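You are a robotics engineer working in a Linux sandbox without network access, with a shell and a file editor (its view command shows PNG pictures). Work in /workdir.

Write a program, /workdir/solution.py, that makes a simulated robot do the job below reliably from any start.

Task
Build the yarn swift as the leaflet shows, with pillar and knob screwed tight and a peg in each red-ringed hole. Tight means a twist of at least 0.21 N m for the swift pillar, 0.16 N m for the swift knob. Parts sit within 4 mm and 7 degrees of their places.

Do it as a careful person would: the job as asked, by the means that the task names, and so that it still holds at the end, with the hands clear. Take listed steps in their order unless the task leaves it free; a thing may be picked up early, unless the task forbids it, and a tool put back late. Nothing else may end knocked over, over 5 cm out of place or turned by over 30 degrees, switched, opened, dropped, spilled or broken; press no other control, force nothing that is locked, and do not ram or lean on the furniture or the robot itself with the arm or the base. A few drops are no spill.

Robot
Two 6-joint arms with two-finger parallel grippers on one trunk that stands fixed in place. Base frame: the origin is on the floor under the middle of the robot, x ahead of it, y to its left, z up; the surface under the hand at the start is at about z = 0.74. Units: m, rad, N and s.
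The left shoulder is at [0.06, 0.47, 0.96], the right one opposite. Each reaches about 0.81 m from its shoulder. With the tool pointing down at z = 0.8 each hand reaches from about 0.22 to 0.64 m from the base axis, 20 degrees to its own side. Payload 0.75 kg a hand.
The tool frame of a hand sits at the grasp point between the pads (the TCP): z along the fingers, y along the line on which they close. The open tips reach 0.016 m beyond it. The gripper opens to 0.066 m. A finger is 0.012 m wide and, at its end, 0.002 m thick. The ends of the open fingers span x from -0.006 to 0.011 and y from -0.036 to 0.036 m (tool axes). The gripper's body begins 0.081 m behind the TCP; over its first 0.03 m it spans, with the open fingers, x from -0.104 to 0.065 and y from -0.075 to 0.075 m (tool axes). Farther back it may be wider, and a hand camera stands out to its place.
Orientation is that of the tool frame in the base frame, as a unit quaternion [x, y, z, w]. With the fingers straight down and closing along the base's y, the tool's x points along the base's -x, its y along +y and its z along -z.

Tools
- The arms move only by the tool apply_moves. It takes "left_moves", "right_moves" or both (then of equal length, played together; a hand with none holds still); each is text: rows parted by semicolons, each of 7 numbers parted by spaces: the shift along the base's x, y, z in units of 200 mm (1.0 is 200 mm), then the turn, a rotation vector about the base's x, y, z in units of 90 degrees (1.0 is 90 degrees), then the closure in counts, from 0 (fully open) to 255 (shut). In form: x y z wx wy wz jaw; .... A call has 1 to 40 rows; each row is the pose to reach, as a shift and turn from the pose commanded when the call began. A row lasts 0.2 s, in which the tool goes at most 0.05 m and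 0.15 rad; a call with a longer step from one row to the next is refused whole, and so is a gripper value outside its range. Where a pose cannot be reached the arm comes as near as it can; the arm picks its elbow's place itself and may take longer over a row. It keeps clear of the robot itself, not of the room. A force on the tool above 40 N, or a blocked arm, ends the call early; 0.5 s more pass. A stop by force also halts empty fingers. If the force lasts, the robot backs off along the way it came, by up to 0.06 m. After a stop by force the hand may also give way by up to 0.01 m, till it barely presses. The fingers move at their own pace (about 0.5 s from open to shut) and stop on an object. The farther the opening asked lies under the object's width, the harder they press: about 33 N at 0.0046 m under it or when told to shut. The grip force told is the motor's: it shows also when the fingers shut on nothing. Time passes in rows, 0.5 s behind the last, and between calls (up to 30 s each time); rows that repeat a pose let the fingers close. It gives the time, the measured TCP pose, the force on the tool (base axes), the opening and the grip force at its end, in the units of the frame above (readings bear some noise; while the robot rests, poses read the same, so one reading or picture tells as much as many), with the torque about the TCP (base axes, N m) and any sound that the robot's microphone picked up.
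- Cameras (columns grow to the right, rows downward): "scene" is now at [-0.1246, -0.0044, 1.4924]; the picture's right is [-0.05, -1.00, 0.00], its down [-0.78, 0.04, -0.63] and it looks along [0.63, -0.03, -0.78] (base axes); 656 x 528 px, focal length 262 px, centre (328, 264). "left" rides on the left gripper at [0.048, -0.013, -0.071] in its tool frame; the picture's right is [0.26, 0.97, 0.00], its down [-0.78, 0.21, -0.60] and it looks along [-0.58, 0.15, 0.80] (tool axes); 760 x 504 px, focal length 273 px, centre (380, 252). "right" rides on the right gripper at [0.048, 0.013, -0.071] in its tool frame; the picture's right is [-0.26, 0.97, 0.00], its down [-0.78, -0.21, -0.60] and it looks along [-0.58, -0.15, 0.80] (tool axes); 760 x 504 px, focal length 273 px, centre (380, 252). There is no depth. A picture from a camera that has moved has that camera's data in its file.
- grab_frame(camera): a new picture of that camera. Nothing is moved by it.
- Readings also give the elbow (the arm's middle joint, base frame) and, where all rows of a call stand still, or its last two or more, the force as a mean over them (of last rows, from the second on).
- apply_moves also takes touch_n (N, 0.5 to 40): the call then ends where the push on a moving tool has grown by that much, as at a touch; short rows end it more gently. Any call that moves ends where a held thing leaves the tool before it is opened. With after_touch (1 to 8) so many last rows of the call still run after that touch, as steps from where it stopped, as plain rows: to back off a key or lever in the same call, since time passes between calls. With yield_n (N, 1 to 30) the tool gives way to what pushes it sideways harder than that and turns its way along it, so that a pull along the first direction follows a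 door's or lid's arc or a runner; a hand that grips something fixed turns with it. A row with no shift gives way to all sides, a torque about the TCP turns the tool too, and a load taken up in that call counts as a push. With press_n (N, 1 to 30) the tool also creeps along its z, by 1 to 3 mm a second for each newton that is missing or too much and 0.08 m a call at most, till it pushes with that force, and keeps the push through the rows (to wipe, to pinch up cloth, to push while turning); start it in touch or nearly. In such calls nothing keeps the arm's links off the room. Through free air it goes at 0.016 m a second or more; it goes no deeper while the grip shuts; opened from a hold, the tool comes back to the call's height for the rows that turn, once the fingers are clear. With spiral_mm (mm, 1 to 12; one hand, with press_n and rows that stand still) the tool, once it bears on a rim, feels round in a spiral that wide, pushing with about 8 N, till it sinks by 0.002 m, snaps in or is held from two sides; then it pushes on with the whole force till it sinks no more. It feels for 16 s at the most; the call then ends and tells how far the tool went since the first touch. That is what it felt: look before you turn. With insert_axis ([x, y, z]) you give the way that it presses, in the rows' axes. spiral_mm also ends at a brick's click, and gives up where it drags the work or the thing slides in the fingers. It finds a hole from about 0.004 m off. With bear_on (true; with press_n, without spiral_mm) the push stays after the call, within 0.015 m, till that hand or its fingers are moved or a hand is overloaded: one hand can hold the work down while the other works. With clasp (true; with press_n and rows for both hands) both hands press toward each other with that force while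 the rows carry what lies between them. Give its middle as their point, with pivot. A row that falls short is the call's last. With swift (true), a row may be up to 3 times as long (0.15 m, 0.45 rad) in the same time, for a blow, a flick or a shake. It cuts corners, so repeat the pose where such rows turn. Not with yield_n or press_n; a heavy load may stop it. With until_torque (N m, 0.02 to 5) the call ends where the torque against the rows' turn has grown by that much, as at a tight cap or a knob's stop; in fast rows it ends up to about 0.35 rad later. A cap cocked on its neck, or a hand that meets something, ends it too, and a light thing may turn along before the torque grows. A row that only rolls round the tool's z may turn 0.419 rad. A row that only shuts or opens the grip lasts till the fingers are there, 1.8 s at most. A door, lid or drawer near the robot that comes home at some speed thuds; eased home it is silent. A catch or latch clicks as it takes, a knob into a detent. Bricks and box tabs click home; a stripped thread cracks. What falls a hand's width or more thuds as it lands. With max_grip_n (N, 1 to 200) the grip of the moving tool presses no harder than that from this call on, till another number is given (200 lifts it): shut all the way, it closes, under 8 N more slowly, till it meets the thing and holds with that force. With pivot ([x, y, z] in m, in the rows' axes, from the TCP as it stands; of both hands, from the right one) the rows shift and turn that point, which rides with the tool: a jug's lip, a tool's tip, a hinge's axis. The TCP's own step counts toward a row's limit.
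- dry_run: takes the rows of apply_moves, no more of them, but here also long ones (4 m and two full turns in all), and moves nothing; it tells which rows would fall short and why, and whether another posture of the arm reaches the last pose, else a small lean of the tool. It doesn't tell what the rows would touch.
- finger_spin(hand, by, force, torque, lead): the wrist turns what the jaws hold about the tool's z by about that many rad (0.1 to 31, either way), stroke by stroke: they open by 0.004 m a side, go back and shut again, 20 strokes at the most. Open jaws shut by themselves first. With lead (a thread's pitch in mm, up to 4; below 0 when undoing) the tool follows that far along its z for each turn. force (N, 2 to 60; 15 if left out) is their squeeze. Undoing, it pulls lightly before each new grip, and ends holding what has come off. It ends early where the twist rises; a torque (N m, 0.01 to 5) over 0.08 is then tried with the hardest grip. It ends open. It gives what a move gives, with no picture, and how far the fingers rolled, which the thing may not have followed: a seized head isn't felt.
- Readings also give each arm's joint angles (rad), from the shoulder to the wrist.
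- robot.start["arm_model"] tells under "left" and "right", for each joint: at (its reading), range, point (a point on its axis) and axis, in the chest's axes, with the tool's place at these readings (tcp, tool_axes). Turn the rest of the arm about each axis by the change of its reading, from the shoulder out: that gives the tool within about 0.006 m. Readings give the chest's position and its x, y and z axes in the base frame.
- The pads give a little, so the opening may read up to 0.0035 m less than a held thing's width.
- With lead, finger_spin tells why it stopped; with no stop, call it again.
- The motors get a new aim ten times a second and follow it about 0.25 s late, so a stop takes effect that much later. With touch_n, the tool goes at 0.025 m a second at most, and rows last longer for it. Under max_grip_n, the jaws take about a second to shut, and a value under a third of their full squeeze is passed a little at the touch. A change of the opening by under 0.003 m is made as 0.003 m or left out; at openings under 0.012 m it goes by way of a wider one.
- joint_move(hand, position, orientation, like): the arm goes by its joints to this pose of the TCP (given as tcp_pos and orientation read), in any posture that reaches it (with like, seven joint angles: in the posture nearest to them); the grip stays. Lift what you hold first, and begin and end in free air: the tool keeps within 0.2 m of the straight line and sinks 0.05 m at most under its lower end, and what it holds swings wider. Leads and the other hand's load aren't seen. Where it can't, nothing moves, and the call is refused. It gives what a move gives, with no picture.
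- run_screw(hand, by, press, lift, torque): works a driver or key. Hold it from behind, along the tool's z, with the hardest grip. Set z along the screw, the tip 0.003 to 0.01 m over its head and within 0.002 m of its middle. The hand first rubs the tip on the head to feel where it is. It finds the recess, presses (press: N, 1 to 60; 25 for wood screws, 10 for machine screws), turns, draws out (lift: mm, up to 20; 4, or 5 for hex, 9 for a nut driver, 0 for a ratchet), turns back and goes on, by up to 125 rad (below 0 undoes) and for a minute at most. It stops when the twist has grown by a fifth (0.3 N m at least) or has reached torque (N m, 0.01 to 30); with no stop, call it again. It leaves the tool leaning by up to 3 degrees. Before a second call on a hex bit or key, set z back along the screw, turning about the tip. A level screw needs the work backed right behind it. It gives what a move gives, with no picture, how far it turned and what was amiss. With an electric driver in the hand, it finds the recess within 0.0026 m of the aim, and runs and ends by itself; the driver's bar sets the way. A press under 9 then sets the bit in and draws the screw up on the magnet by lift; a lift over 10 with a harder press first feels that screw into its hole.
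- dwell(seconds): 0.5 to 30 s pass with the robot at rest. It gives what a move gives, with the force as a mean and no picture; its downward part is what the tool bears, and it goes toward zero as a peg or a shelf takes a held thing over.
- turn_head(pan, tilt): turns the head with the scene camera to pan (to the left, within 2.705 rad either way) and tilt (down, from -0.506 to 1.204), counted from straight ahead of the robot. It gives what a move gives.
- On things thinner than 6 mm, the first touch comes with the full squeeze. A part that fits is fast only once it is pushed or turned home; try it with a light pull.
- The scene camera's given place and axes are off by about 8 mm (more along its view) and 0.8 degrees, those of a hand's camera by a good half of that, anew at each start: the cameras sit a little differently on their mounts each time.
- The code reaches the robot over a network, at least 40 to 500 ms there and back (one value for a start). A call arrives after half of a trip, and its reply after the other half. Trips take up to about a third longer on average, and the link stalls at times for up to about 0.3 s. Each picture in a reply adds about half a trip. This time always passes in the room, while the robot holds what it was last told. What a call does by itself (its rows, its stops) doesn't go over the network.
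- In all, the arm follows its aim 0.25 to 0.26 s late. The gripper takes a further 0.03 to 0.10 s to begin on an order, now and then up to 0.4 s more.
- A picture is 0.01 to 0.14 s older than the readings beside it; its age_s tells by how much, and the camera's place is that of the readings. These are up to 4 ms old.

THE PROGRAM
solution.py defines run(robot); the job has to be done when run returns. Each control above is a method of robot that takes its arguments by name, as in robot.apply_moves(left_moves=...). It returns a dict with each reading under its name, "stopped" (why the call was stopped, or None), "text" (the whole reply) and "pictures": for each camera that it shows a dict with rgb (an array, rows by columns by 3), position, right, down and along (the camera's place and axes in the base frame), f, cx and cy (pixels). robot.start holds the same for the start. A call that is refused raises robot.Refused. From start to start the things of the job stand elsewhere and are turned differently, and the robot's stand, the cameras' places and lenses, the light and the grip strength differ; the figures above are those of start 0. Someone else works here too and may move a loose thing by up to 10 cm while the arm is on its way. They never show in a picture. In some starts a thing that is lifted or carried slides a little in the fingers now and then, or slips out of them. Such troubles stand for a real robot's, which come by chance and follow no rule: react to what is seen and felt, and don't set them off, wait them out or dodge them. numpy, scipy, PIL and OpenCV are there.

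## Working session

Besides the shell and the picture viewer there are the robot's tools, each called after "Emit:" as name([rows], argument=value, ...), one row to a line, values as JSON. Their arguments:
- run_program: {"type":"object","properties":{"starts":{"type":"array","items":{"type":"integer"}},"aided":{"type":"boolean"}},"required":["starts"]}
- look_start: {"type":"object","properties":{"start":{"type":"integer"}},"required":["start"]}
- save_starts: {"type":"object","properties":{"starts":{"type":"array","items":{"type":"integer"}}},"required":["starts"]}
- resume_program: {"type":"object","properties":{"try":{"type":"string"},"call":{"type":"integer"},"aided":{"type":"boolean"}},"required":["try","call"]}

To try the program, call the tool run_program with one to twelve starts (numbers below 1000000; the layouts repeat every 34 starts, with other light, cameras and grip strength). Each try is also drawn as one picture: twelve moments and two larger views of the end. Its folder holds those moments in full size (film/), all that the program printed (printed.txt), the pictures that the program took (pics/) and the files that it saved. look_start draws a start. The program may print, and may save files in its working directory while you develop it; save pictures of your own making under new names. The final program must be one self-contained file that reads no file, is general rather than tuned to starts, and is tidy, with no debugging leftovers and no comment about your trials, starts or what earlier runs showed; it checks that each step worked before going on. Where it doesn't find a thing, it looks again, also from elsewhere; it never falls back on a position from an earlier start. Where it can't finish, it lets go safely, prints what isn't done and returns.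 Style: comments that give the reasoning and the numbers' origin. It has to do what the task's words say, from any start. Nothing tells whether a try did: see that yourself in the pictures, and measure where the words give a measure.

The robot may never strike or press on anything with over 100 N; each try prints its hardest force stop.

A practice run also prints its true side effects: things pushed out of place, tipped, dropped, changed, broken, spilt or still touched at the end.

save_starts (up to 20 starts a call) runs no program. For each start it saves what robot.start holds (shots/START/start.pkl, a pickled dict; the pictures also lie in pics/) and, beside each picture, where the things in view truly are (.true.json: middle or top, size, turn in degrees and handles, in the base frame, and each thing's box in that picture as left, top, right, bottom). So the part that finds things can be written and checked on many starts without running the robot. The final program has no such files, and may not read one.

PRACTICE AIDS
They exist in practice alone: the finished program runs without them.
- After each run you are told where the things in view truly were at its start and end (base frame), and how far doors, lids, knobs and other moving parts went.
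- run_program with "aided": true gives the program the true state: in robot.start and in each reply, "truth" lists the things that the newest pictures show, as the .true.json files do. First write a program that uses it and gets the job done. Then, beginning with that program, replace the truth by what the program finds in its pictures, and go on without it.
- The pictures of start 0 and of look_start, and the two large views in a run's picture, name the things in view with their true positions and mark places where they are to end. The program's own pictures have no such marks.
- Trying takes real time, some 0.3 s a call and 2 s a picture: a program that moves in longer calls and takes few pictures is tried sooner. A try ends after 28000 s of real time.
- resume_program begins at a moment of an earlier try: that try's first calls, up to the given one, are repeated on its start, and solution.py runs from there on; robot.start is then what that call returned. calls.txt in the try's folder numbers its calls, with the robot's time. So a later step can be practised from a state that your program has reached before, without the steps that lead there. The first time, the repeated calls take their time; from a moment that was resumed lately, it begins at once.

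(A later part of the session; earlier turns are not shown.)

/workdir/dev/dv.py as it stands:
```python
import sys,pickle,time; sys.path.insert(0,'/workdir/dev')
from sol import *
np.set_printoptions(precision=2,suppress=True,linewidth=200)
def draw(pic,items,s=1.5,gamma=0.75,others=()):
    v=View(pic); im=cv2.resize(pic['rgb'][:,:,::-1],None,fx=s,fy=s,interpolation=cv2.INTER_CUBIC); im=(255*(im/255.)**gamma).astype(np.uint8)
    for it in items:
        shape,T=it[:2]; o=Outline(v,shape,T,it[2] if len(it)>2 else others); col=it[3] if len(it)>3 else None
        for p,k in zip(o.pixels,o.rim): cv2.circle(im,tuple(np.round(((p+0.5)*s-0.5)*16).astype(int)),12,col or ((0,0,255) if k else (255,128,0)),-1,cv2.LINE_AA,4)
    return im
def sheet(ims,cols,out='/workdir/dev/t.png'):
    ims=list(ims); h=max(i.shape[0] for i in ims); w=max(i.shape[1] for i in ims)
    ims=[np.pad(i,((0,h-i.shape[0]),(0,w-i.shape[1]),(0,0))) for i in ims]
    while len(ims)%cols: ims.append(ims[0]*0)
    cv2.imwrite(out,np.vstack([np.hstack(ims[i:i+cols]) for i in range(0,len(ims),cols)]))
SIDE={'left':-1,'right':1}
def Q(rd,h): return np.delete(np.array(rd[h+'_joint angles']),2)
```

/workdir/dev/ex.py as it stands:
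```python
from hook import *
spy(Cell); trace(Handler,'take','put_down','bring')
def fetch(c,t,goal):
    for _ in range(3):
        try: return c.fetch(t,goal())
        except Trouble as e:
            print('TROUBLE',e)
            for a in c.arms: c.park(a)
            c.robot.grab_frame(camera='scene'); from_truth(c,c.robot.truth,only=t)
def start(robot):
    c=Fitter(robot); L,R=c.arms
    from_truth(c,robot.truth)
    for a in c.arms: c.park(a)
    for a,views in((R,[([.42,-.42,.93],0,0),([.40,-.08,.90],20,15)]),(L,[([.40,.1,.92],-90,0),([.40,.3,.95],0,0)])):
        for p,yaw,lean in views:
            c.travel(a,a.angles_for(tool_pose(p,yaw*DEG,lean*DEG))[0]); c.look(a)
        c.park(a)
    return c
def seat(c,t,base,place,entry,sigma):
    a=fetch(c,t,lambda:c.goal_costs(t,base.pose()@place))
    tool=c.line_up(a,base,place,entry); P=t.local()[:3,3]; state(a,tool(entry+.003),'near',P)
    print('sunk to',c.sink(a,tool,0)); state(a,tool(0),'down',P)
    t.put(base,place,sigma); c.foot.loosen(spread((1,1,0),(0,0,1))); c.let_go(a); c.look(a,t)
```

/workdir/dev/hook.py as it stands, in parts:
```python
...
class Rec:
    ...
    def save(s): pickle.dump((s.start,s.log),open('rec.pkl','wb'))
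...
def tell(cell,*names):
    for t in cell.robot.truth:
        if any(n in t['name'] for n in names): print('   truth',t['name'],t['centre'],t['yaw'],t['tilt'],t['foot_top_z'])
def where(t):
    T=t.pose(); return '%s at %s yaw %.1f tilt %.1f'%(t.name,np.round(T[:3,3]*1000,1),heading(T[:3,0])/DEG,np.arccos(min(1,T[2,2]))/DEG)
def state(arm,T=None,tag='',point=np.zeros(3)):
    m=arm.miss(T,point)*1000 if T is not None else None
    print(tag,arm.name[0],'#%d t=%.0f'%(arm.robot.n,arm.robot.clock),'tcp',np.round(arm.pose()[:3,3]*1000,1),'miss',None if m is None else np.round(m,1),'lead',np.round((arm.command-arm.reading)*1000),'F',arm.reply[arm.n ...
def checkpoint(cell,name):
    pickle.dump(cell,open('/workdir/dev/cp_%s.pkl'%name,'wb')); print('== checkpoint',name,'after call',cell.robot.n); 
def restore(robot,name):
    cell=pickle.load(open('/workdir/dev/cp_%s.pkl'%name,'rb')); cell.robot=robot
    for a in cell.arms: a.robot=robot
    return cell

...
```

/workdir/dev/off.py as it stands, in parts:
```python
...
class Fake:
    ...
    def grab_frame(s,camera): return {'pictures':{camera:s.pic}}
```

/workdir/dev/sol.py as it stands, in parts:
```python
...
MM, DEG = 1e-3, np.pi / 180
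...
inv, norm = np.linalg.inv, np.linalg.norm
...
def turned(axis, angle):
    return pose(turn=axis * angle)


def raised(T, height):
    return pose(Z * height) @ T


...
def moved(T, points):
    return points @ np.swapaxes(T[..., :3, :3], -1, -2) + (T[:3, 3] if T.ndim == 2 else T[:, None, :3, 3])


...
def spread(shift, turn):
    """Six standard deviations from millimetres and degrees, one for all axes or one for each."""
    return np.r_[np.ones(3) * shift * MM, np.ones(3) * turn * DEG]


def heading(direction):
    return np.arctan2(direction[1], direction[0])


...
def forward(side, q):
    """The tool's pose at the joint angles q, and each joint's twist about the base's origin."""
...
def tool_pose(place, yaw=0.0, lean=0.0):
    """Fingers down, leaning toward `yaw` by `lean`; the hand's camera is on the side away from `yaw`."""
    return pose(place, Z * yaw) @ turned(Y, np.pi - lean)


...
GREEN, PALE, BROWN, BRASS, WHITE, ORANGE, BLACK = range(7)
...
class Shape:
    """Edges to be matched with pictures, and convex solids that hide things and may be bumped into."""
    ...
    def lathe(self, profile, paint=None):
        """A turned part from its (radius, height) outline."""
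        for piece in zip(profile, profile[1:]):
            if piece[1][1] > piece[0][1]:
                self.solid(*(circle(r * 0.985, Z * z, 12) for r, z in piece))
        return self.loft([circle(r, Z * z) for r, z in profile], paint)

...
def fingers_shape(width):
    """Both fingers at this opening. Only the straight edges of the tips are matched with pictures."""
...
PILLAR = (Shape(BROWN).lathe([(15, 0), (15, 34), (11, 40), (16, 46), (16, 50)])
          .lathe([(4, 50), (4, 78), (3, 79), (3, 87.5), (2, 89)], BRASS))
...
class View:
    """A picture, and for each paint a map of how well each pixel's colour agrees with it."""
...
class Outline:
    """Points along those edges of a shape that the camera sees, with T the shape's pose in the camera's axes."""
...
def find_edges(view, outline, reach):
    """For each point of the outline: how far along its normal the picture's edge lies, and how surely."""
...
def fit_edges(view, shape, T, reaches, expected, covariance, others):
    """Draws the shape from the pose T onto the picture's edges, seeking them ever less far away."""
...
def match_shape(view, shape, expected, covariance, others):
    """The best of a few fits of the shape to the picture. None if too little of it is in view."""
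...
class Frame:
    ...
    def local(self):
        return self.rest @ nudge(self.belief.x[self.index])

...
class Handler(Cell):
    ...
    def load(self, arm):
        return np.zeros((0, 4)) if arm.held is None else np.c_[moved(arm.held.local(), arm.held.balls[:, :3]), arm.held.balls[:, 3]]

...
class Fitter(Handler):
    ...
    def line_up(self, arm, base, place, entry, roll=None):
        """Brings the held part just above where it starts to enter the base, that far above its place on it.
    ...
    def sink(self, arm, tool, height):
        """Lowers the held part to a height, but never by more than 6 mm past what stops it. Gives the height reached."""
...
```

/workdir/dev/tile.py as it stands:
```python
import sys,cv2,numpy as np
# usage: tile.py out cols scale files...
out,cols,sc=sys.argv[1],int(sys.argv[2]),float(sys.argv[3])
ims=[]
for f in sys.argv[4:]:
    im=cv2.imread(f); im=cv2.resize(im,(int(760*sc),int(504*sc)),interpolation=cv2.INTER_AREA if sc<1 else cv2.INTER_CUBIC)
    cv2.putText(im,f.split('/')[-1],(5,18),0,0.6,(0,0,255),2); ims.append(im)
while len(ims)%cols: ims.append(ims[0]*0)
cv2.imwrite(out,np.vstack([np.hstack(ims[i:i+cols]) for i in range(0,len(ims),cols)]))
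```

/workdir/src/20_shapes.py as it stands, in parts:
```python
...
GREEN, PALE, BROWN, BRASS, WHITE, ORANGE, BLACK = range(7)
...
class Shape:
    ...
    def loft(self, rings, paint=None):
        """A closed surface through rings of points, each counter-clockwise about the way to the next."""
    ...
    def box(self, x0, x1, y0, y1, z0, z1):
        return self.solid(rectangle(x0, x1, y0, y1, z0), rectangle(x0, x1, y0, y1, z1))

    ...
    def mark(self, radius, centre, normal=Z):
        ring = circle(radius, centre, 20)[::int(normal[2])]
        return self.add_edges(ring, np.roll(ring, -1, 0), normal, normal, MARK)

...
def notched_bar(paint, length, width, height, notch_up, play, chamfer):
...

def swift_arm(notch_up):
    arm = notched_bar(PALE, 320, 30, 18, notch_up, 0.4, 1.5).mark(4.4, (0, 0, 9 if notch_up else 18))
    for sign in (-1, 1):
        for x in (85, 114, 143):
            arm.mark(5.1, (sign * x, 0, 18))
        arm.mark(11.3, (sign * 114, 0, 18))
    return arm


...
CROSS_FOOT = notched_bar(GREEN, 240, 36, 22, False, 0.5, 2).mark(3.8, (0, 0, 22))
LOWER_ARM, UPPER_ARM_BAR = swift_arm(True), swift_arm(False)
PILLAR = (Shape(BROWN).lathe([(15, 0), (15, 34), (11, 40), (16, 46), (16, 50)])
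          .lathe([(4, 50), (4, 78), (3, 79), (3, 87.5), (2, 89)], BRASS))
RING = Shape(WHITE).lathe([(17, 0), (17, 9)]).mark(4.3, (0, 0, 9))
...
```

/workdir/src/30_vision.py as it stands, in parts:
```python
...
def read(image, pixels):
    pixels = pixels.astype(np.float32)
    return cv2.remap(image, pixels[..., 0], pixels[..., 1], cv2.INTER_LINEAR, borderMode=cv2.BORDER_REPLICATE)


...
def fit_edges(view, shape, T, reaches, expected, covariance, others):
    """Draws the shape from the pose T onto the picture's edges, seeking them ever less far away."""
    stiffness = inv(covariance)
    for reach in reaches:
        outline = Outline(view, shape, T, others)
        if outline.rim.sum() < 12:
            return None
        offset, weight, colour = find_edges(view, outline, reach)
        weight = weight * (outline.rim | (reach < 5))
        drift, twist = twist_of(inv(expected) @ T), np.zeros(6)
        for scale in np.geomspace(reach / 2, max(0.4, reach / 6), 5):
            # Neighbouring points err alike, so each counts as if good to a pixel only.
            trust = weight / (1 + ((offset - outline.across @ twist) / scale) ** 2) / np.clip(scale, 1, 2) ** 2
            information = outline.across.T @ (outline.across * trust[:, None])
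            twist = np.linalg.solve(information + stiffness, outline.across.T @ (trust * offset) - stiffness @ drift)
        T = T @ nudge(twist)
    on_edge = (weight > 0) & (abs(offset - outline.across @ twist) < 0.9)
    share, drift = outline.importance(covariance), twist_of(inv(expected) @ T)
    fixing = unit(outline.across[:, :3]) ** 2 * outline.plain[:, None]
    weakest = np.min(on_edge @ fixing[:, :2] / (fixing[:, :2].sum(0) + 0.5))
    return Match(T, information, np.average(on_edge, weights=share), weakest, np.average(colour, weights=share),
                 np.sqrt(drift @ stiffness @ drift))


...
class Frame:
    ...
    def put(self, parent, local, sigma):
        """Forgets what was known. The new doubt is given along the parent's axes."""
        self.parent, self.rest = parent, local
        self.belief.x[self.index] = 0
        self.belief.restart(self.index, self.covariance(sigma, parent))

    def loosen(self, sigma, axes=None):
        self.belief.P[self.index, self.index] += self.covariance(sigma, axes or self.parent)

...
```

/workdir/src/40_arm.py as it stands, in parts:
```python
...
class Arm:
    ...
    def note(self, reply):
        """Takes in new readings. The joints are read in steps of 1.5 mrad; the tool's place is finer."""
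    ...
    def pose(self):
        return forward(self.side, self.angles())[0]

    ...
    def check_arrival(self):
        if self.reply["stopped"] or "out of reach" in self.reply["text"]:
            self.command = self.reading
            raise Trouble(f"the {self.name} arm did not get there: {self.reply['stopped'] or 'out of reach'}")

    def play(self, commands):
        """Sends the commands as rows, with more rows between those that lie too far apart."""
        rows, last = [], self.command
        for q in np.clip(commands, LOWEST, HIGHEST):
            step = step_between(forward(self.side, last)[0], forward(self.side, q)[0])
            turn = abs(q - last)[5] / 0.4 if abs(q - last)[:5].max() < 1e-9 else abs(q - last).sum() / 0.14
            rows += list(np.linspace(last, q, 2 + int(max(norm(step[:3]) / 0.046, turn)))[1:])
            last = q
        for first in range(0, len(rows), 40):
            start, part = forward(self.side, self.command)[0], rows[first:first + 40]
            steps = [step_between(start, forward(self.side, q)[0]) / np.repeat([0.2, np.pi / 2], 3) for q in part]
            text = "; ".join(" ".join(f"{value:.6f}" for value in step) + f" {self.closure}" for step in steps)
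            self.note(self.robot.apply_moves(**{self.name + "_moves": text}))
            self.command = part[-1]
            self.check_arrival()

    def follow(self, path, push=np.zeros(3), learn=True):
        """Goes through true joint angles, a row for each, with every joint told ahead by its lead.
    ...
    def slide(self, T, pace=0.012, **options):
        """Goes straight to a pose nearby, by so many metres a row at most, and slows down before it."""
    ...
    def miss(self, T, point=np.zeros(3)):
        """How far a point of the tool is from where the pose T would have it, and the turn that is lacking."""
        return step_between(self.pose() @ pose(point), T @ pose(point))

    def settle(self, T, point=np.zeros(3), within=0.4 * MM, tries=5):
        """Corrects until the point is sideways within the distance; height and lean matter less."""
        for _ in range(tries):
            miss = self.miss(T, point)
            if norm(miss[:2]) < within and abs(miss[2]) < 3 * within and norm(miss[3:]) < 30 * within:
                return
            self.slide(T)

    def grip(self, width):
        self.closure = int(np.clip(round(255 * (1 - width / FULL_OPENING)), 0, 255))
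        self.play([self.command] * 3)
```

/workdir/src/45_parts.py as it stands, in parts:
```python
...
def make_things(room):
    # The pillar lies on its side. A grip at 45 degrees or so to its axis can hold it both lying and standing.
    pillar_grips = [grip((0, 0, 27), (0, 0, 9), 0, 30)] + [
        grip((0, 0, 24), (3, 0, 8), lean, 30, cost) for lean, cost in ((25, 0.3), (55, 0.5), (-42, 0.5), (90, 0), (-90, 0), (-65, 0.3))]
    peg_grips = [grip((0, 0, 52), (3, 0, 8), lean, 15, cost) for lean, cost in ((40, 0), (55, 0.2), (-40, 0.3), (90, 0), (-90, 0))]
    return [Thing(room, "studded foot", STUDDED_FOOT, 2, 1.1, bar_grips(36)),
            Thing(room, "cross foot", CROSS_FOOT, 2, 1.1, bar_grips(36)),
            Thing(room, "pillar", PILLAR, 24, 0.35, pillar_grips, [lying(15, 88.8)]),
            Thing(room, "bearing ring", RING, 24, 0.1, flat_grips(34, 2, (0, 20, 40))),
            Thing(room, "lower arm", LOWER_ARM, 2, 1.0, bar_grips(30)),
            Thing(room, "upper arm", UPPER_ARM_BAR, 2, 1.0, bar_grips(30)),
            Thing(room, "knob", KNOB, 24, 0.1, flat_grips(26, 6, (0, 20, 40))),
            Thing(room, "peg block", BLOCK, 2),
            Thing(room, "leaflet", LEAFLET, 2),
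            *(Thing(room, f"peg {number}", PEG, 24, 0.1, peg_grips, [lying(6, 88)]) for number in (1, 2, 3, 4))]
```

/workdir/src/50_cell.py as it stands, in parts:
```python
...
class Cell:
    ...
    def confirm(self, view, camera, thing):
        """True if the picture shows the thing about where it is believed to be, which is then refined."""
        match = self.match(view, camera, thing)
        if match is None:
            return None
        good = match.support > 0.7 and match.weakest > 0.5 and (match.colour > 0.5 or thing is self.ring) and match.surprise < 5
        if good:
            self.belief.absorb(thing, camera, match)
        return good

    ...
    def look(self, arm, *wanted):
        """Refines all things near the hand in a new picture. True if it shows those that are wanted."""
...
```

```bash
cd /workdir; cat runs/020_start5/printed.txt | cut -c1-200 | head -20
```

```text
0 [0.3843, -0.0067, 0.7993] 1.99 F [1.7, -1.7, 11.5] T [0.06, 0.04, 0.12] 0.0286 33.0 foot [0.385, -0.006, 0.757] 68.0 pillar [0.385, -0.006, 0.807] 46.0
0 [0.3844, -0.0068, 0.7992] 1.95 F [2.9, -4.0, 13.6] T [0.05, 0.01, 0.11] 0.0286 33.2 foot [0.385, -0.006, 0.757] 68.0 pillar [0.385, -0.006, 0.807] 44.0
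1 [0.3845, -0.0068, 0.7992] 1.911 F [4.4, -5.0, 14.0] T [0.08, 0.02, 0.11] 0.0286 32.7 foot [0.385, -0.006, 0.757] 68.0 pillar [0.385, -0.006, 0.807] 42.0
2 [0.3844, -0.0068, 0.7991] 1.873 F [-0.1, 1.8, 11.0] T [-0.18, -0.07, 0.13] 0.0286 33.0 foot [0.385, -0.006, 0.757] 68.0 pillar [0.385, -0.006, 0.807] 40.0
3 [0.3845, -0.0068, 0.7989] 1.833 F [-0.6, 1.2, 11.7] T [-0.18, -0.06, 0.15] 0.0286 32.9 foot [0.385, -0.006, 0.757] 68.0 pillar [0.385, -0.006, 0.807] 39.0
4 [0.3845, -0.0068, 0.7988] 1.794 F [0.3, -0.6, 11.7] T [-0.14, 0.06, 0.18] 0.0286 33.2 foot [0.385, -0.006, 0.757] 68.0 pillar [0.385, -0.006, 0.807] 37.0
5 [0.3846, -0.0069, 0.7986] 1.756 F [-0.8, 0.5, 11.0] T [-0.2, -0.1, 0.18] 0.0286 32.6 foot [0.385, -0.006, 0.757] 68.0 pillar [0.385, -0.006, 0.807] 35.0
6 [0.3846, -0.007, 0.7985] 1.71 F [2.1, -1.8, 11.7] T [0.03, -0.01, 0.16] 0.0286 32.7 foot [0.385, -0.006, 0.757] 68.0 pillar [0.385, -0.006, 0.807] 33.0
7 [0.3846, -0.007, 0.7984] 1.684 F [0.9, -1.3, 11.9] T [-0.14, 0.03, 0.24] 0.0286 32.3 foot [0.385, -0.006, 0.757] 68.0 pillar [0.385, -0.006, 0.807] 32.0
8 [0.3847, -0.0069, 0.7981] 1.635 F [5.1, -7.1, 11.5] T [0.05, -0.01, 0.26] 0.0286 33.0 foot [0.385, -0.006, 0.757] 68.0 pillar [0.385, -0.006, 0.807] 31.0
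9 [0.3846, -0.0068, 0.7981] 1.595 F [0.3, -1.4, 10.6] T [-0.19, -0.1, 0.3] 0.0286 33.3 foot [0.385, -0.005, 0.757] 68.0 pillar [0.385, -0.005, 0.807] 29.0
10 [0.3847, -0.0067, 0.7979] 1.562 F [2.9, -4.4, 12.6] T [-0.02, 0.09, 0.35] 0.0286 33.5 foot [0.385, -0.005, 0.757] 68.0 pillar [0.385, -0.005, 0.807] 28.0
11 [0.3847, -0.0067, 0.7977] 1.525 F [-0.4, 1.5, 10.3] T [-0.14, -0.07, 0.31] 0.0286 33.2 foot [0.385, -0.005, 0.757] 68.0 pillar [0.385, -0.005, 0.807] 27.0
12 [0.3839, -0.0062, 0.7973] 1.482 F [-0.6, 1.9, 9.8] T [-0.37, -0.28, 0.27] 0.0281 32.0 foot [0.384, -0.005, 0.757] 67.0 pillar [0.384, -0.005, 0.807] 26.0
13 [0.384, -0.0062, 0.7968] 1.442 F [3.2, -6.5, 13.3] T [0.07, 0.1, 0.22] 0.0286 33.1 foot [0.384, -0.005, 0.757] 67.0 pillar [0.384, -0.005, 0.807] 26.0
14 [0.3842, -0.0062, 0.7964] 1.407 F [0.0, -0.7, 10.4] T [-0.2, -0.03, 0.22] 0.0286 32.6 foot [0.384, -0.004, 0.757] 67.0 pillar [0.384, -0.004, 0.807] 26.0
15 [0.3842, -0.0063, 0.796] 1.361 F [4.3, -5.2, 11.4] T [-0.14, -0.11, 0.14] 0.0281 31.9 foot [0.384, -0.004, 0.757] 67.0 pillar [0.384, -0.004, 0.807] 26.0
16 [0.3839, -0.0056, 0.7957] 1.321 F [-0.8, 2.1, 9.4] T [-0.2, -0.19, 0.1] 0.0286 33.3 foot [0.384, -0.004, 0.757] 67.0 pillar [0.384, -0.004, 0.807] 25.0
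17 [0.3838, -0.0058, 0.7954] 1.283 F [3.1, -4.7, 11.3] T [-0.07, 0.08, 0.23] 0.0286 32.9 foot [0.384, -0.004, 0.757] 67.0 pillar [0.384, -0.004, 0.807] 25.0
clock: 328.7
```

```bash
cd /workdir/runs/019_start5/ov; python3 /workdir/dev/tile.py /workdir/dev/t.png 2 1.1 116.jpg 130.jpg 142.jpg 188.jpg
```

```text
(no output)
```

View /workdir/dev/t.png

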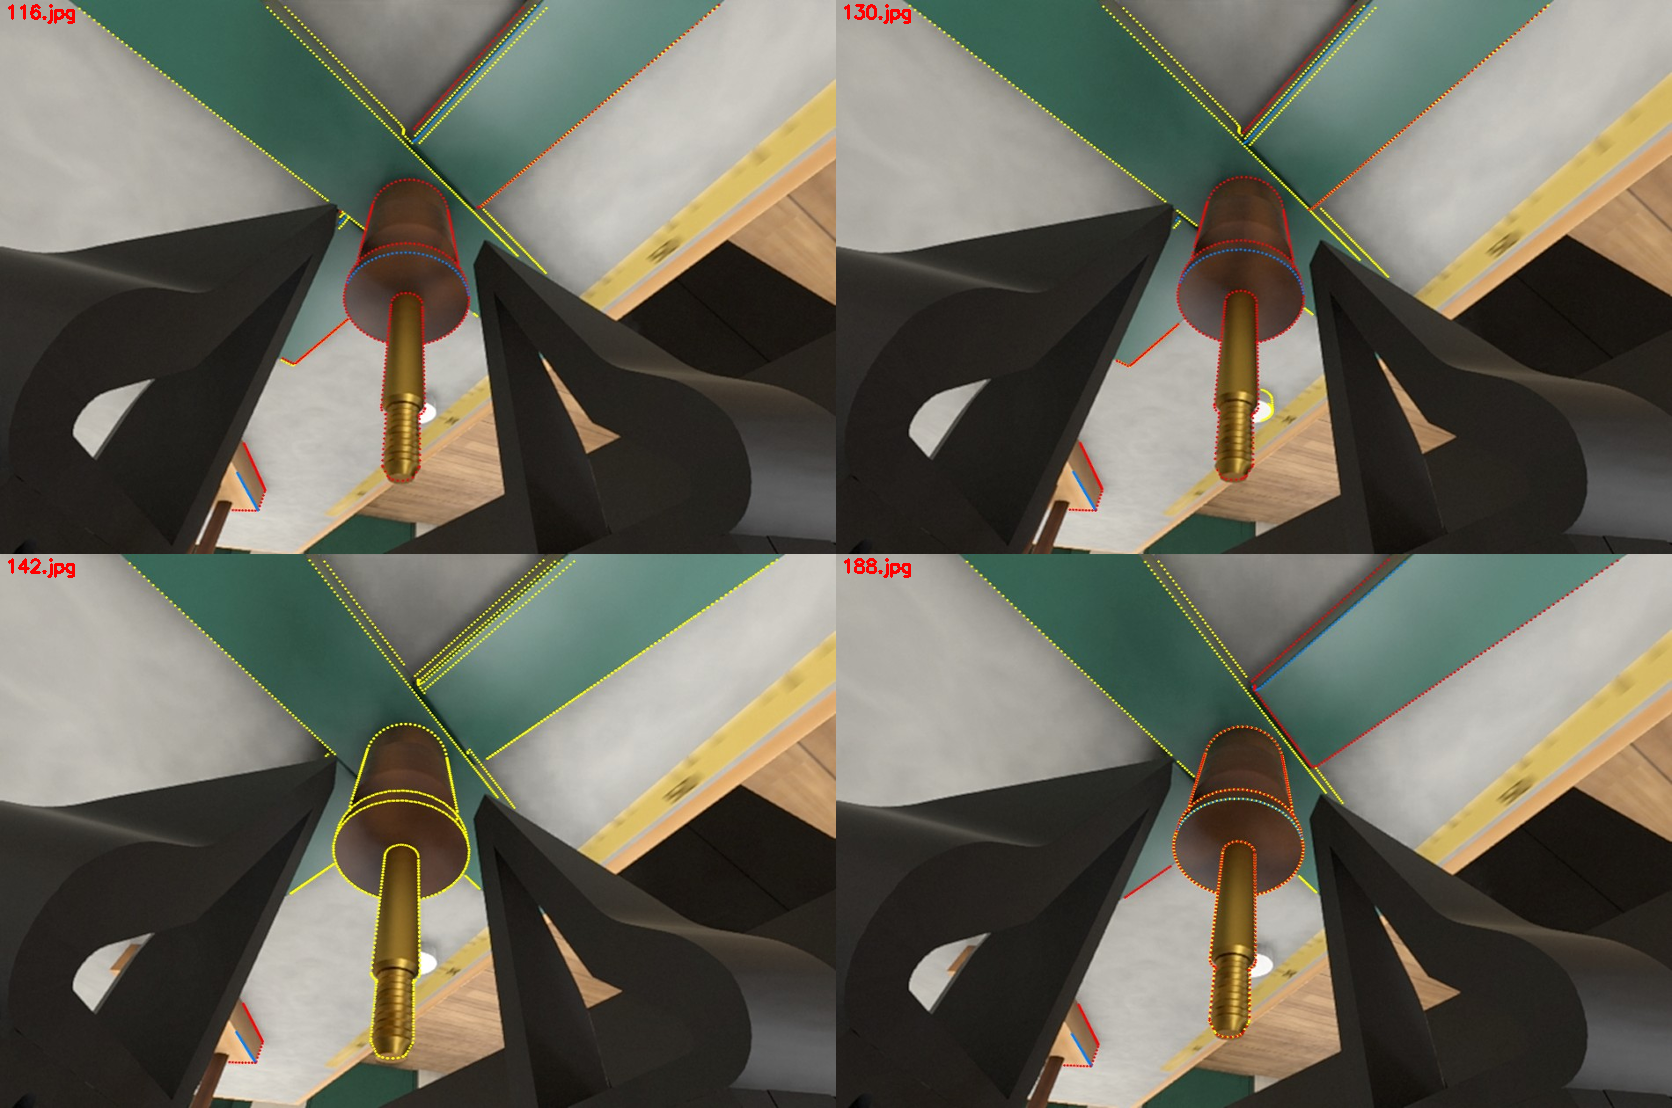

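```bash
cd /workdir/runs/019_start5; ls pics | head; python3 - <<'E'
import cv2,numpy as np,glob
f=sorted(glob.glob('pics/*left.png')); print(f)
im=cv2.imread(f[-2] if len(f)>5 else f[-1])
c=im[140:470,270:470]; c=cv2.resize(c,None,fx=4,fy=4,interpolation=cv2.INTER_CUBIC); c=(255*(c/255.)**.6).astype(np.uint8)
cv2.imwrite('/workdir/dev/t.png',c)
E
```

```text
142_left.json
142_left.png
146_left.json
146_left.png
158_left.json
158_left.png
162_left.json
162_left.png
171_left.json
171_left.png
['pics/142_left.png', 'pics/146_left.png', 'pics/158_left.png', 'pics/162_left.png', 'pics/171_left.png', 'pics/176_left.png', 'pics/196_left.png', 'pics/200_left.png', 'pics/222_left.png', 'pics/227_left.png']
```

View /workdir/dev/t.png

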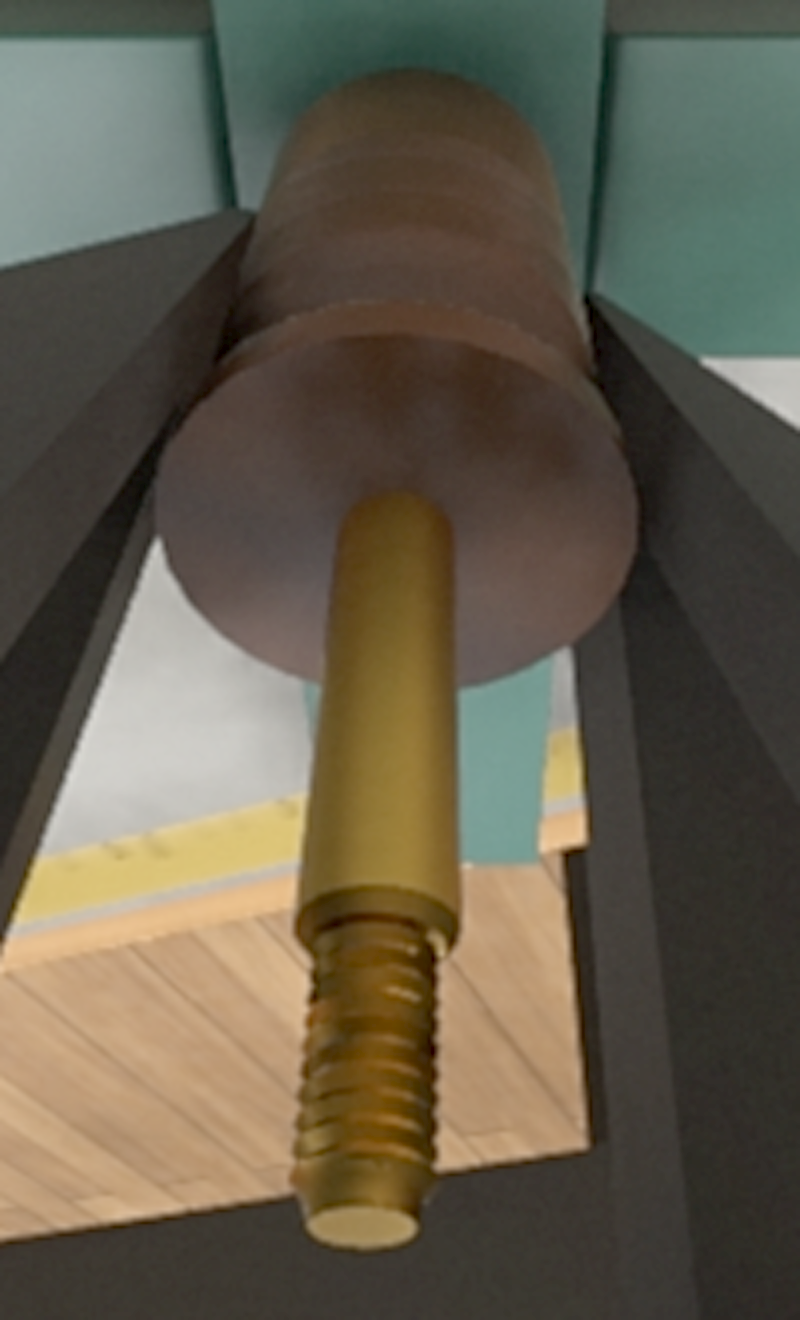

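```bash
cd /workdir; cat > dev/prof.py <<'E'
"""fit profile parameters of a shape to pictures"""
from dv import *
def cost_one(view,shape,T,others):
    cov=np.diag(spread(1,1)**2)
    m=fit_edges(view,shape,T,[2],T,cov,others)
    o=Outline(view,shape,m.T,others); off,w,col=find_edges(view,o,3)
    mm=abs(off)*norm(moved(m.T,o.points),axis=1)/view.focal*1000
    r=np.where(w>0,mm**2/(mm**2+.3**2),1)
    return np.average(r,weights=o.plain),m.T
def optimise(make,x0,cases,steps=(.4,.2,.1)):
    x=np.array(x0,float); Ts=[c[1] for c in cases]
    def f(x):
        s=make(x); r=[cost_one(c[0],s,T,c[2]) for c,T in zip(cases,Ts)]; return np.mean([a for a,b in r]),[b for a,b in r]
    best,Ts=f(x); best,Ts=f(x); print('start',best)
    for st in steps:
        for rep in range(2):
            for k in range(len(x)):
                for sg in (1,-1):
                    ok=False
                    for _ in range(6):
                        y=x.copy(); y[k]+=sg*st; c,T2=f(y)
                        if c<best-1e-4: best,x,Ts,ok=c,y,T2,True
                        else: break
                    if ok: break
        print(st,round(best,4),x)
    return x,Ts
E
cat > dev/t17.py <<'E'
from prof import *
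from hook import *
start,log=pickle.load(open('/workdir/runs/019_start5/rec.pkl','rb'))
c=pickle.load(open('/workdir/dev/cp_e.pkl','rb')); a=c.left
cam=a.camera.local(); cases=[]; pics=[]
last=None
for name,kw,r in log:
    if name!='grab_frame': last=r; continue
    pic=r['pictures']['left']; v=View(pic); w=last['left_width']
    F=(fingers_shape(w),inv(cam),.7e-3)
    T=inv(cam)@inv(tool_pose(Z*.036))
    m=match_shape(v,PILLAR,T,np.diag(spread(3,2)**2),[F]); print(w,m.support,m.colour)
    if m.support>.6: cases.append((v,m.T,[F])); pics.append(pic)
def make(x): return Shape(BROWN).lathe([(15,0),(15,34),(11,40),(16,x[0]),(16,50)]).lathe([(4,50),(4,x[1]),(x[2],x[1]+1),(x[2],x[3]),(x[4],x[5])],BRASS)
x,Ts=optimise(make,[46,78,3,87.5,2,89],cases)
sheet([draw(p,[(make(x),T,c[2])],4,.6)[140*4:470*4,290*4:450*4] for p,T,c in list(zip(pics,Ts,cases))[:3]],3)
E
cd dev; OMP_NUM_THREADS=1 python3 t17.py
```

```text
0.0465 0.7578688294562447 0.7379910621433672
0.0286 0.6934225128792975 0.695931715889585
0.0465 0.7386022174595333 0.7029267874696972
0.0286 0.7053899416112944 0.7039843878749839
0.0465 0.6633312645588301 0.7357720029162185
0.0286 0.7202704345158754 0.7189090878603284
0.0465 0.7137793205863516 0.7258734954652666
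0.0286 0.6902599984396212 0.6815925953454706
0.0465 0.7317001866229778 0.7116009573194901
start 0.24991204948725976
0.4 0.2123 [45.6 77.6  3.  87.5  2.  89.4]
0.2 0.2098 [45.8 77.4  3.  87.5  2.  89.4]
0.1 0.2068 [45.8 77.4  2.9 87.5  2.  89.4]
```

View /workdir/dev/t.png

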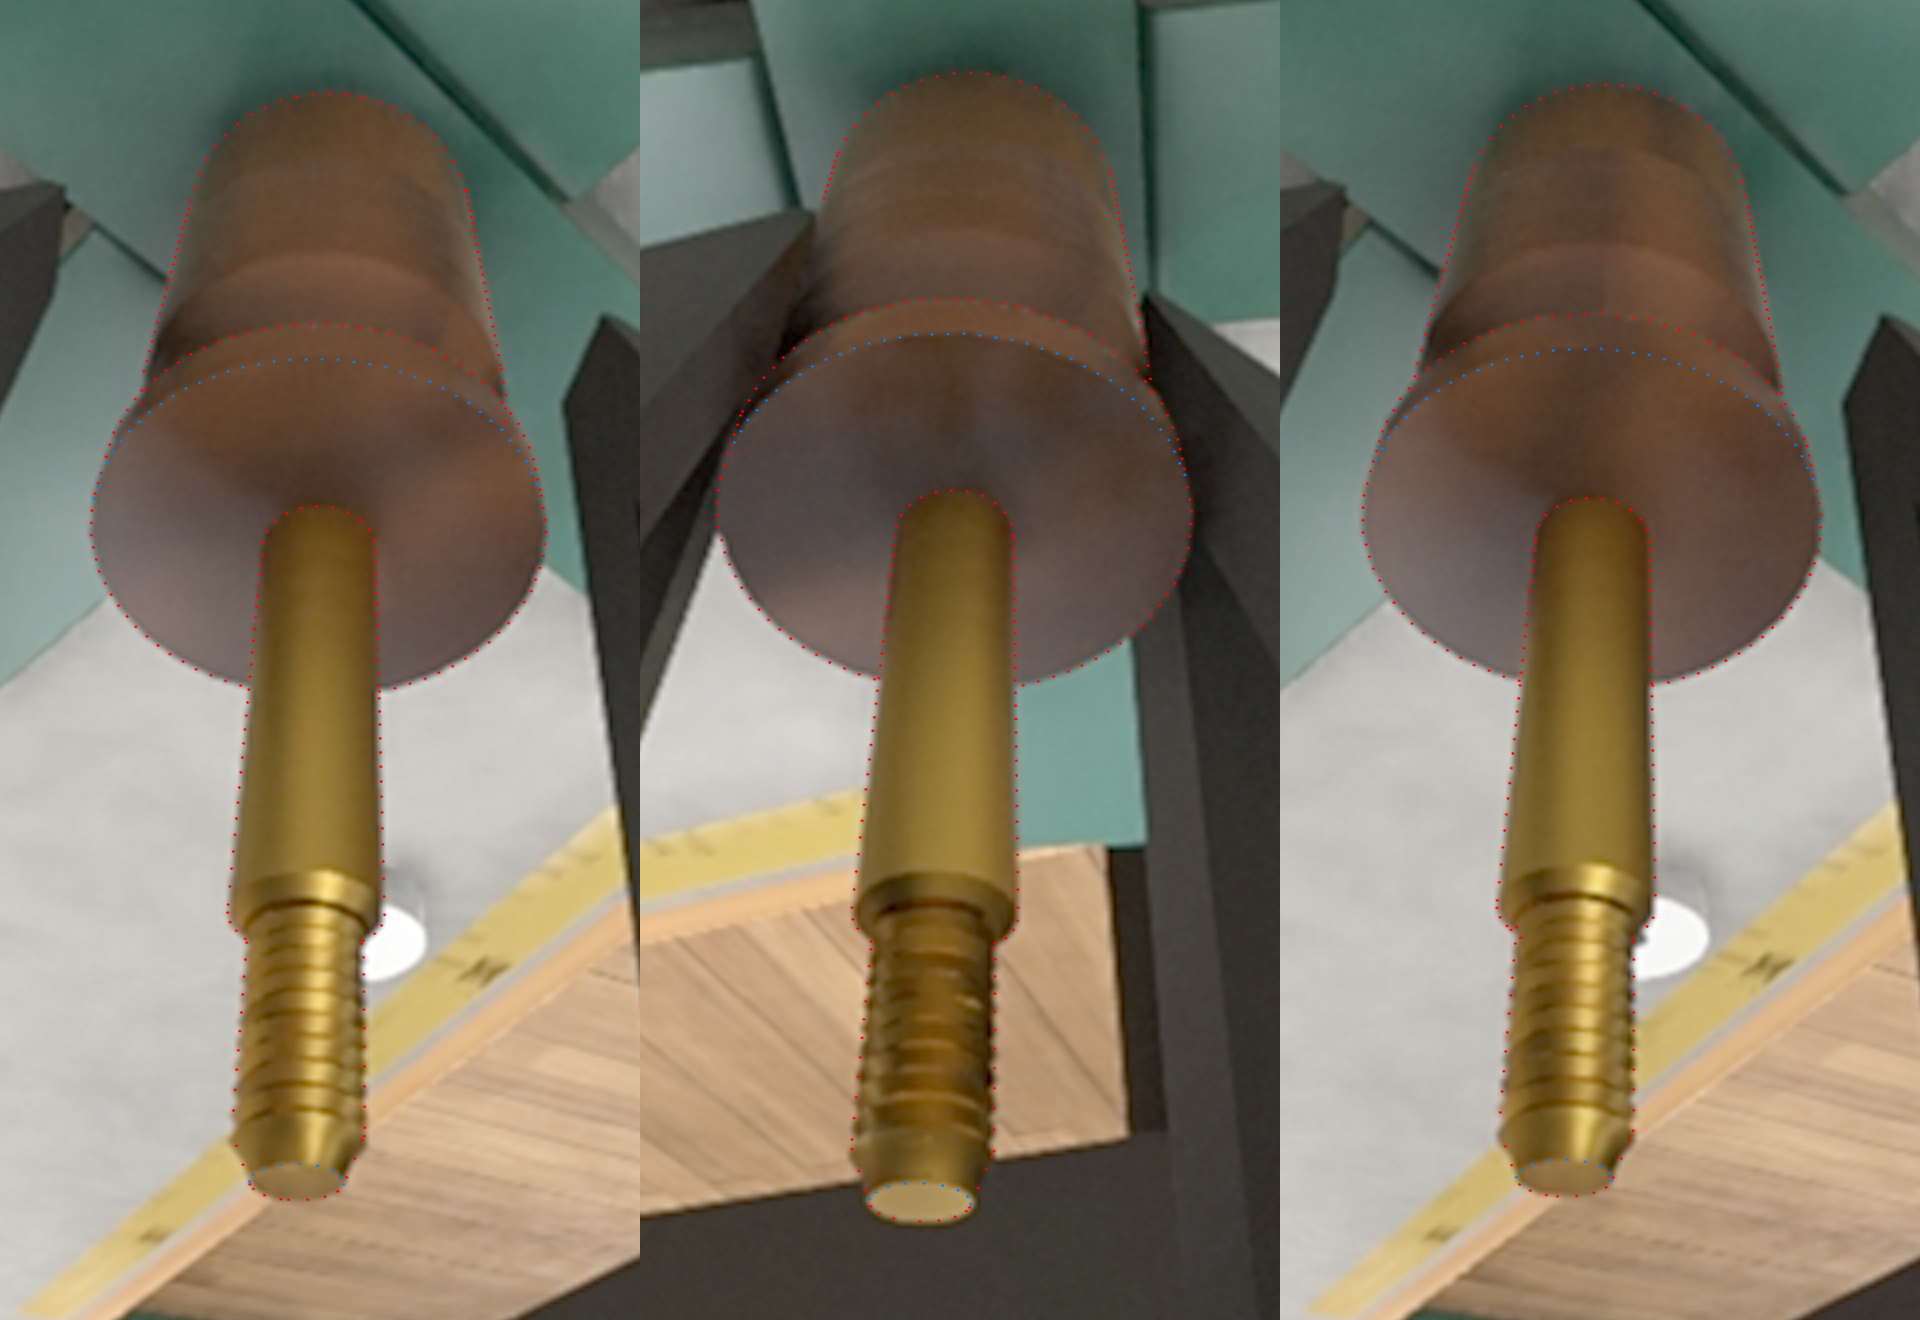

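```bash
cd /workdir; python3 - <<'E'
import re
def sub(f,a,b,n=1):
    s=open(f).read(); assert a in s,(f,a); open(f,'w').write(s.replace(a,b) if n==0 else s.replace(a,b,n))
f='src/20_shapes.py'
sub(f,'''def swift_arm(notch_up):
    arm = notched_bar(PALE, 320, 30, 18, notch_up, 0.4, 1.5).mark(4.4, (0, 0, 9 if notch_up else 18))
    for sign in (-1, 1):
        for x in (85, 114, 143):
            arm.mark(5.1, (sign * x, 0, 18))
        arm.mark(11.3, (sign * 114, 0, 18))
    return arm
''','''def crossed_bars(paint, length, width, height):
    end, side = length / 2, width / 2
    quarter = np.array([(end, -side, 0), (end, side, 0), (side, side, 0)])
    outline = np.vstack([moved(turned(Z, k * np.pi / 2), quarter) for k in range(4)])
    bars = Shape(paint).loft([outline, outline + Z * height])
    return bars.box(-end, end, -side, side, 0, height).box(-side, side, -end, end, 0, height)


def with_peg_holes(arms, *directions):
    for direction in directions:
        for radius, distance in ((5.1, 85), (5.1, 114), (5.1, 143), (11.3, 114)):
            arms.mark(radius, direction * distance + Z * 18)
    return arms
''')
sub(f,'''LOWER_ARM, UPPER_ARM_BAR = swift_arm(True), swift_arm(False)
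PILLAR = (Shape(BROWN).lathe([(15, 0), (15, 34), (11, 40), (16, 46), (16, 50)])
          .lathe([(4, 50), (4, 78), (3, 79), (3, 87.5), (2, 89)], BRASS))''','''CROSSED_FEET = crossed_bars(GREEN, 240, 36, 22).lathe([(3, 22), (3, 33), (2, 34)], BRASS)
LOWER_BAR = with_peg_holes(notched_bar(PALE, 320, 30, 18, True, 0.4, 1.5).mark(4.4, (0, 0, 9)), X, -X)
UPPER_BAR = with_peg_holes(notched_bar(PALE, 320, 30, 18, False, 0.4, 1.5).mark(4.4, (0, 0, 18)), X, -X)
CROSSED_BARS = with_peg_holes(crossed_bars(PALE, 320, 30, 18), X, -X, Y, -Y)
PILLAR = (Shape(BROWN).lathe([(15, 0), (15, 34), (11, 40), (16, 45.8), (16, 50)])
          .lathe([(4, 50), (4, 77.4), (2.9, 78.4), (2.9, 87.5), (2, 89.3)], BRASS))''')
f='src/45_parts.py'
sub(f,'"lower arm", LOWER_ARM,','"lower arm", LOWER_BAR,'); sub(f,'UPPER_ARM_BAR','UPPER_BAR')
f='src/30_vision.py'
sub(f,'''    on_edge = (weight > 0) & (abs(offset - outline.across @ twist) < 0.9)''','''    near = max(0.9, 0.3 * MM * view.focal / norm(moved(T, outline.points.mean(0))))
    on_edge = (weight > 0) & (abs(offset - outline.across @ twist) < near)''')
f='src/40_arm.py'
sub(f,'''    def play(self, commands):
        """Sends the commands as rows, with more rows between those that lie too far apart."""''','''    def play(self, commands, **until):
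        """Sends the commands as rows, with more rows between those that lie too far apart. False if `until` ends them."""''')
sub(f,'''            self.note(self.robot.apply_moves(**{self.name + "_moves": text}))
            self.command = part[-1]
            self.check_arrival()
''','''            self.note(self.robot.apply_moves(**{self.name + "_moves": text}, **until))
            self.command = part[-1]
            if until and self.reply["stopped"]:
                self.command = self.reading
                return False
            self.check_arrival()
        return True
''')
sub(f,'''    def grip(self, width):''','''    def roll(self, angle, pace, **until):
        """Turns the last joint alone, clockwise as the hand sees it, by so many radians a row."""
        angles = np.linspace(0, angle, 2 + int(abs(angle) / pace))[1:]
        return self.play(self.command + np.outer([*angles, angle, angle], np.eye(6)[5] * self.side), **until)

    def twist(self):
        """The torque with which the last joint turns clockwise, its own friction included."""
        return -self.torque @ forward(self.side, self.reading)[0][:3, 2]

    def grip(self, width):''')
f='src/50_cell.py'
sub(f,'match.support > 0.7 and','match.support > 0.62 and')
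E
python3 dev/build.py
cat > solution.py <<'E'
import sys; sys.path.insert(0,'/workdir/dev')
from ex import *
def run(robot):
    robot=Rec(robot); robot.n=97
    try: go(robot)
    finally: robot.save()
def go(robot):
    c=restore(robot,'c'); a=c.left; p=c.pillar
    c.pillar.shape=PILLAR; c.foot.shape=CROSSED_FEET; c.cross.known=False
    def tr(): robot.grab_frame(camera='scene'); tell(c,'pillar','studded')
    place=pose(Z*.022)
    tool=c.line_up(a,c.foot,place,.012,roll=2.8); P=p.local()[:3,3]; state(a,tool(.015),'near',P)
    print('sunk',c.sink(a,tool,.005)); state(a,tool(0),'down',P)
    for stroke in range(7):
        a.follow([a.angles()],push=-8*Z,learn=False); state(a,None,'press')
        done=a.roll(5.5,.25,until_torque=.1); state(a,None,'rolled'); print(a.twist(),a.reading[5])
        tr()
        if not done: print(a.reply['text'][:400])
        if stroke==0:
            h=-a.miss(tool(0),P)[2]; print('h',h); a.held=None
        else: h=p.local()[2,3]-.022-.001
        c.foot.loosen(spread((2,2,0),(0,0,6))); p.put(c.foot,raised(place,h),spread((.4,.4,1),(.5,.5,.1)))
        a.follow([a.angles()],learn=False); a.grip(.046)
        a.roll((-2.9-a.reading[5]*a.side),.4); tw=[a.twist()]
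        a.roll(.1,.05); tw.append(a.twist())
        if stroke==0:
            for _ in range(6): a.note(robot.dwell(seconds=.5)); tw.append(a.twist())
        print('free twist',np.round(tw,3))
        c.look(a,c.foot,p); print(where(c.foot),where(p),'h',p.local()[2,3]*1000-22)
        T=tool_pose(moved(p.pose(),Z*.055),heading(-a.pose()[:3,0]))@pose([-.001,0,0])
        a.slide(T); a.settle(T,within=.5*MM,tries=2); state(a,T,'back')
        a.grip(0); state(a,T,'shut')
        if not done: break
    checkpoint(c,'f')
    a.follow([a.angles()],push=-10*Z,learn=False); state(a,None,'press')
    for k in range(14):
        a.roll(.05,.05); state(a,None,'  tight %.2f'%a.twist())
        tr()
E
```

```text
(no output)
```

Emit:
resume_program(try="016_start5", call=97, aided=true)

```text
start 5: the program crashed; ended at 299 s after 80 calls; force stops 0; side effects: none; picture: runs/021_start5/film.png
truly, at the start (base frame, m): studded swift foot middle [0.387, -0.013, 0.757], turned 89.0 degrees; cross foot middle [0.462, -0.479, 0.751], turned 20.0 degrees; bearing ring middle [0.302, 0.141, 0.744], turned 3.0 degrees; swift arm middle [0.434, -0.327, 0.749], turned 2.0 degrees; swift arm middle [0.472, -0.384, 0.749], turned 0.0 degrees; yarn peg middle [0.4, 0.383, 0.793], turned -68.0 degrees; yarn peg middle [0.419, 0.336, 0.793], turned -68.0 degrees; yarn peg middle [0.437, 0.29, 0.793], turned -68.0 degrees; yarn peg middle [0.456, 0.243, 0.793], turned -68.0 degrees; swift pillar middle [0.306, 0.346, 0.756], turned -113.0 degrees; swift knob middle [0.454, 0.146, 0.752], turned -117.0 degrees; peg block middle [0.428, 0.313, 0.75], turned -68.0 degrees; leaflet middle [0.692, 0.068, 0.873], turned -84.0 degrees
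truly, at the end (base frame, m): studded swift foot middle [0.385, 0.005, 0.757], turned 95.0 degrees; cross foot middle [0.385, 0.005, 0.751], turned -175.0 degrees; bearing ring middle [0.302, 0.141, 0.744], turned 3.0 degrees; swift arm middle [0.434, -0.327, 0.749], turned 2.0 degrees; swift arm middle [0.472, -0.384, 0.749], turned 0.0 degrees; yarn peg middle [0.4, 0.383, 0.793], turned -68.0 degrees; yarn peg middle [0.456, 0.243, 0.793], turned -68.0 degrees; swift pillar middle [0.385, 0.005, 0.807], turned -163.0 degrees; swift knob middle [0.454, 0.146, 0.752], turned -117.0 degrees; leaflet middle [0.692, 0.068, 0.873], turned -84.0 degrees; peg block middle [0.428, 0.313, 0.75], turned -68.0 degrees
t asked; the commanded pose is now the measured one {'stopped in row 20 (left hand)': 'the torque grew by the amount asked; the commanded pose is now the measured one'}
rolled l #167 t=284 tcp [383.3  -4.2 819. ] miss None lead [0. 0. 0. 0. 0. 0.] F [2.5, -3.6, -1.9] T [0.06, 0.07, -0.11] w 0.0304
-0.10964818759606508 -1.4628130154325152
   truth studded swift foot [0.384, -0.005, 0.757] 94.0 0 [0.74, 0.774]
   truth swift pillar [0.384, -0.005, 0.807] -163.0 0 [0.762, 0.851]
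clock: 283.6
left_tcp_pos: [0.3815, -0.0076, 0.8203]
left_orientation: [0.939, 0.344, 0.0, 0.004]
left_wrist_force: [2.5, -3.6, -1.9]
left_torque: [0.06, 0.07, -0.11]
left_width: 0.0304
left_grasp_force: 32.9
left_joint angles: [0.977, 0.967, 0.0, 0.808, 0.002, 1.36, -1.463]
left_elbow: [0.2172, 0.2369, 1.0809]
right_tcp_pos: [0.3547, -0.5765, 1.0274]
right_orientation: [0.031, 0.999, 0.037, -0.02
free twist [-0.07  0.01]
   look 173 l foot 91/74/89 z1.8 d1.8 | pillar 79/63/81 z0.8 d0.4 | block 96/64/98 z0.6 d0.5 | ring 90/84/71 z0.9 d0.5
studded foot at [384.8  -5.9 739.9] yaw 95.3 tilt 0.1 pillar at [384.9  -5.7 761.6] yaw 95.3 tilt 0.3 h -0.2618096767484168
back l #176 t=298 tcp [390.2 -10.9 837.4] miss [ -5.6   6.5 -20.7   9.2  -1.3  -6.8] lead [  14.  -78.  122.  -32. -103.   -4.] F [4.3, -5.5, -1.2] T [-0.03, 0.0, 0.04] w 0.0465
   !! call 177 apply_moves stopped in row 2 (left hand): the held thing left the tool; the commanded pose is now the measured one {'stopped in row 2 (left hand)': 'the held thing left the tool; the commanded pose is now the measured one'}
Traceback (most recent call last):
  File "solution.py", line 5, in run
    try: go(robot)
         ~~^^^^^^^
  File "solution.py", line 32, in go
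    a.grip(0); state(a,T,'shut')
    ~~~~~~^^^
  File "/workdir/dev/sol.py", line 791, in grip
    self.play([self.command] * 3)
    ~~~~~~~~~^^^^^^^^^^^^^^^^^^^^
  File "/workdir/dev/sol.py", line 730, in play
    self.check_arrival()
    ~~~~~~~~~~~~~~~~~~^^
  File "/workdir/dev/sol.py", line 711, in check_arrival
    raise Trouble(f"the {self.name} arm did not get there: {self.reply['stopped'] or 'out of reach'}")
sol.Trouble: the left arm did not get there: stopped in row 2 (left hand): the held thing left the tool; the commanded pose is now the measured one
```

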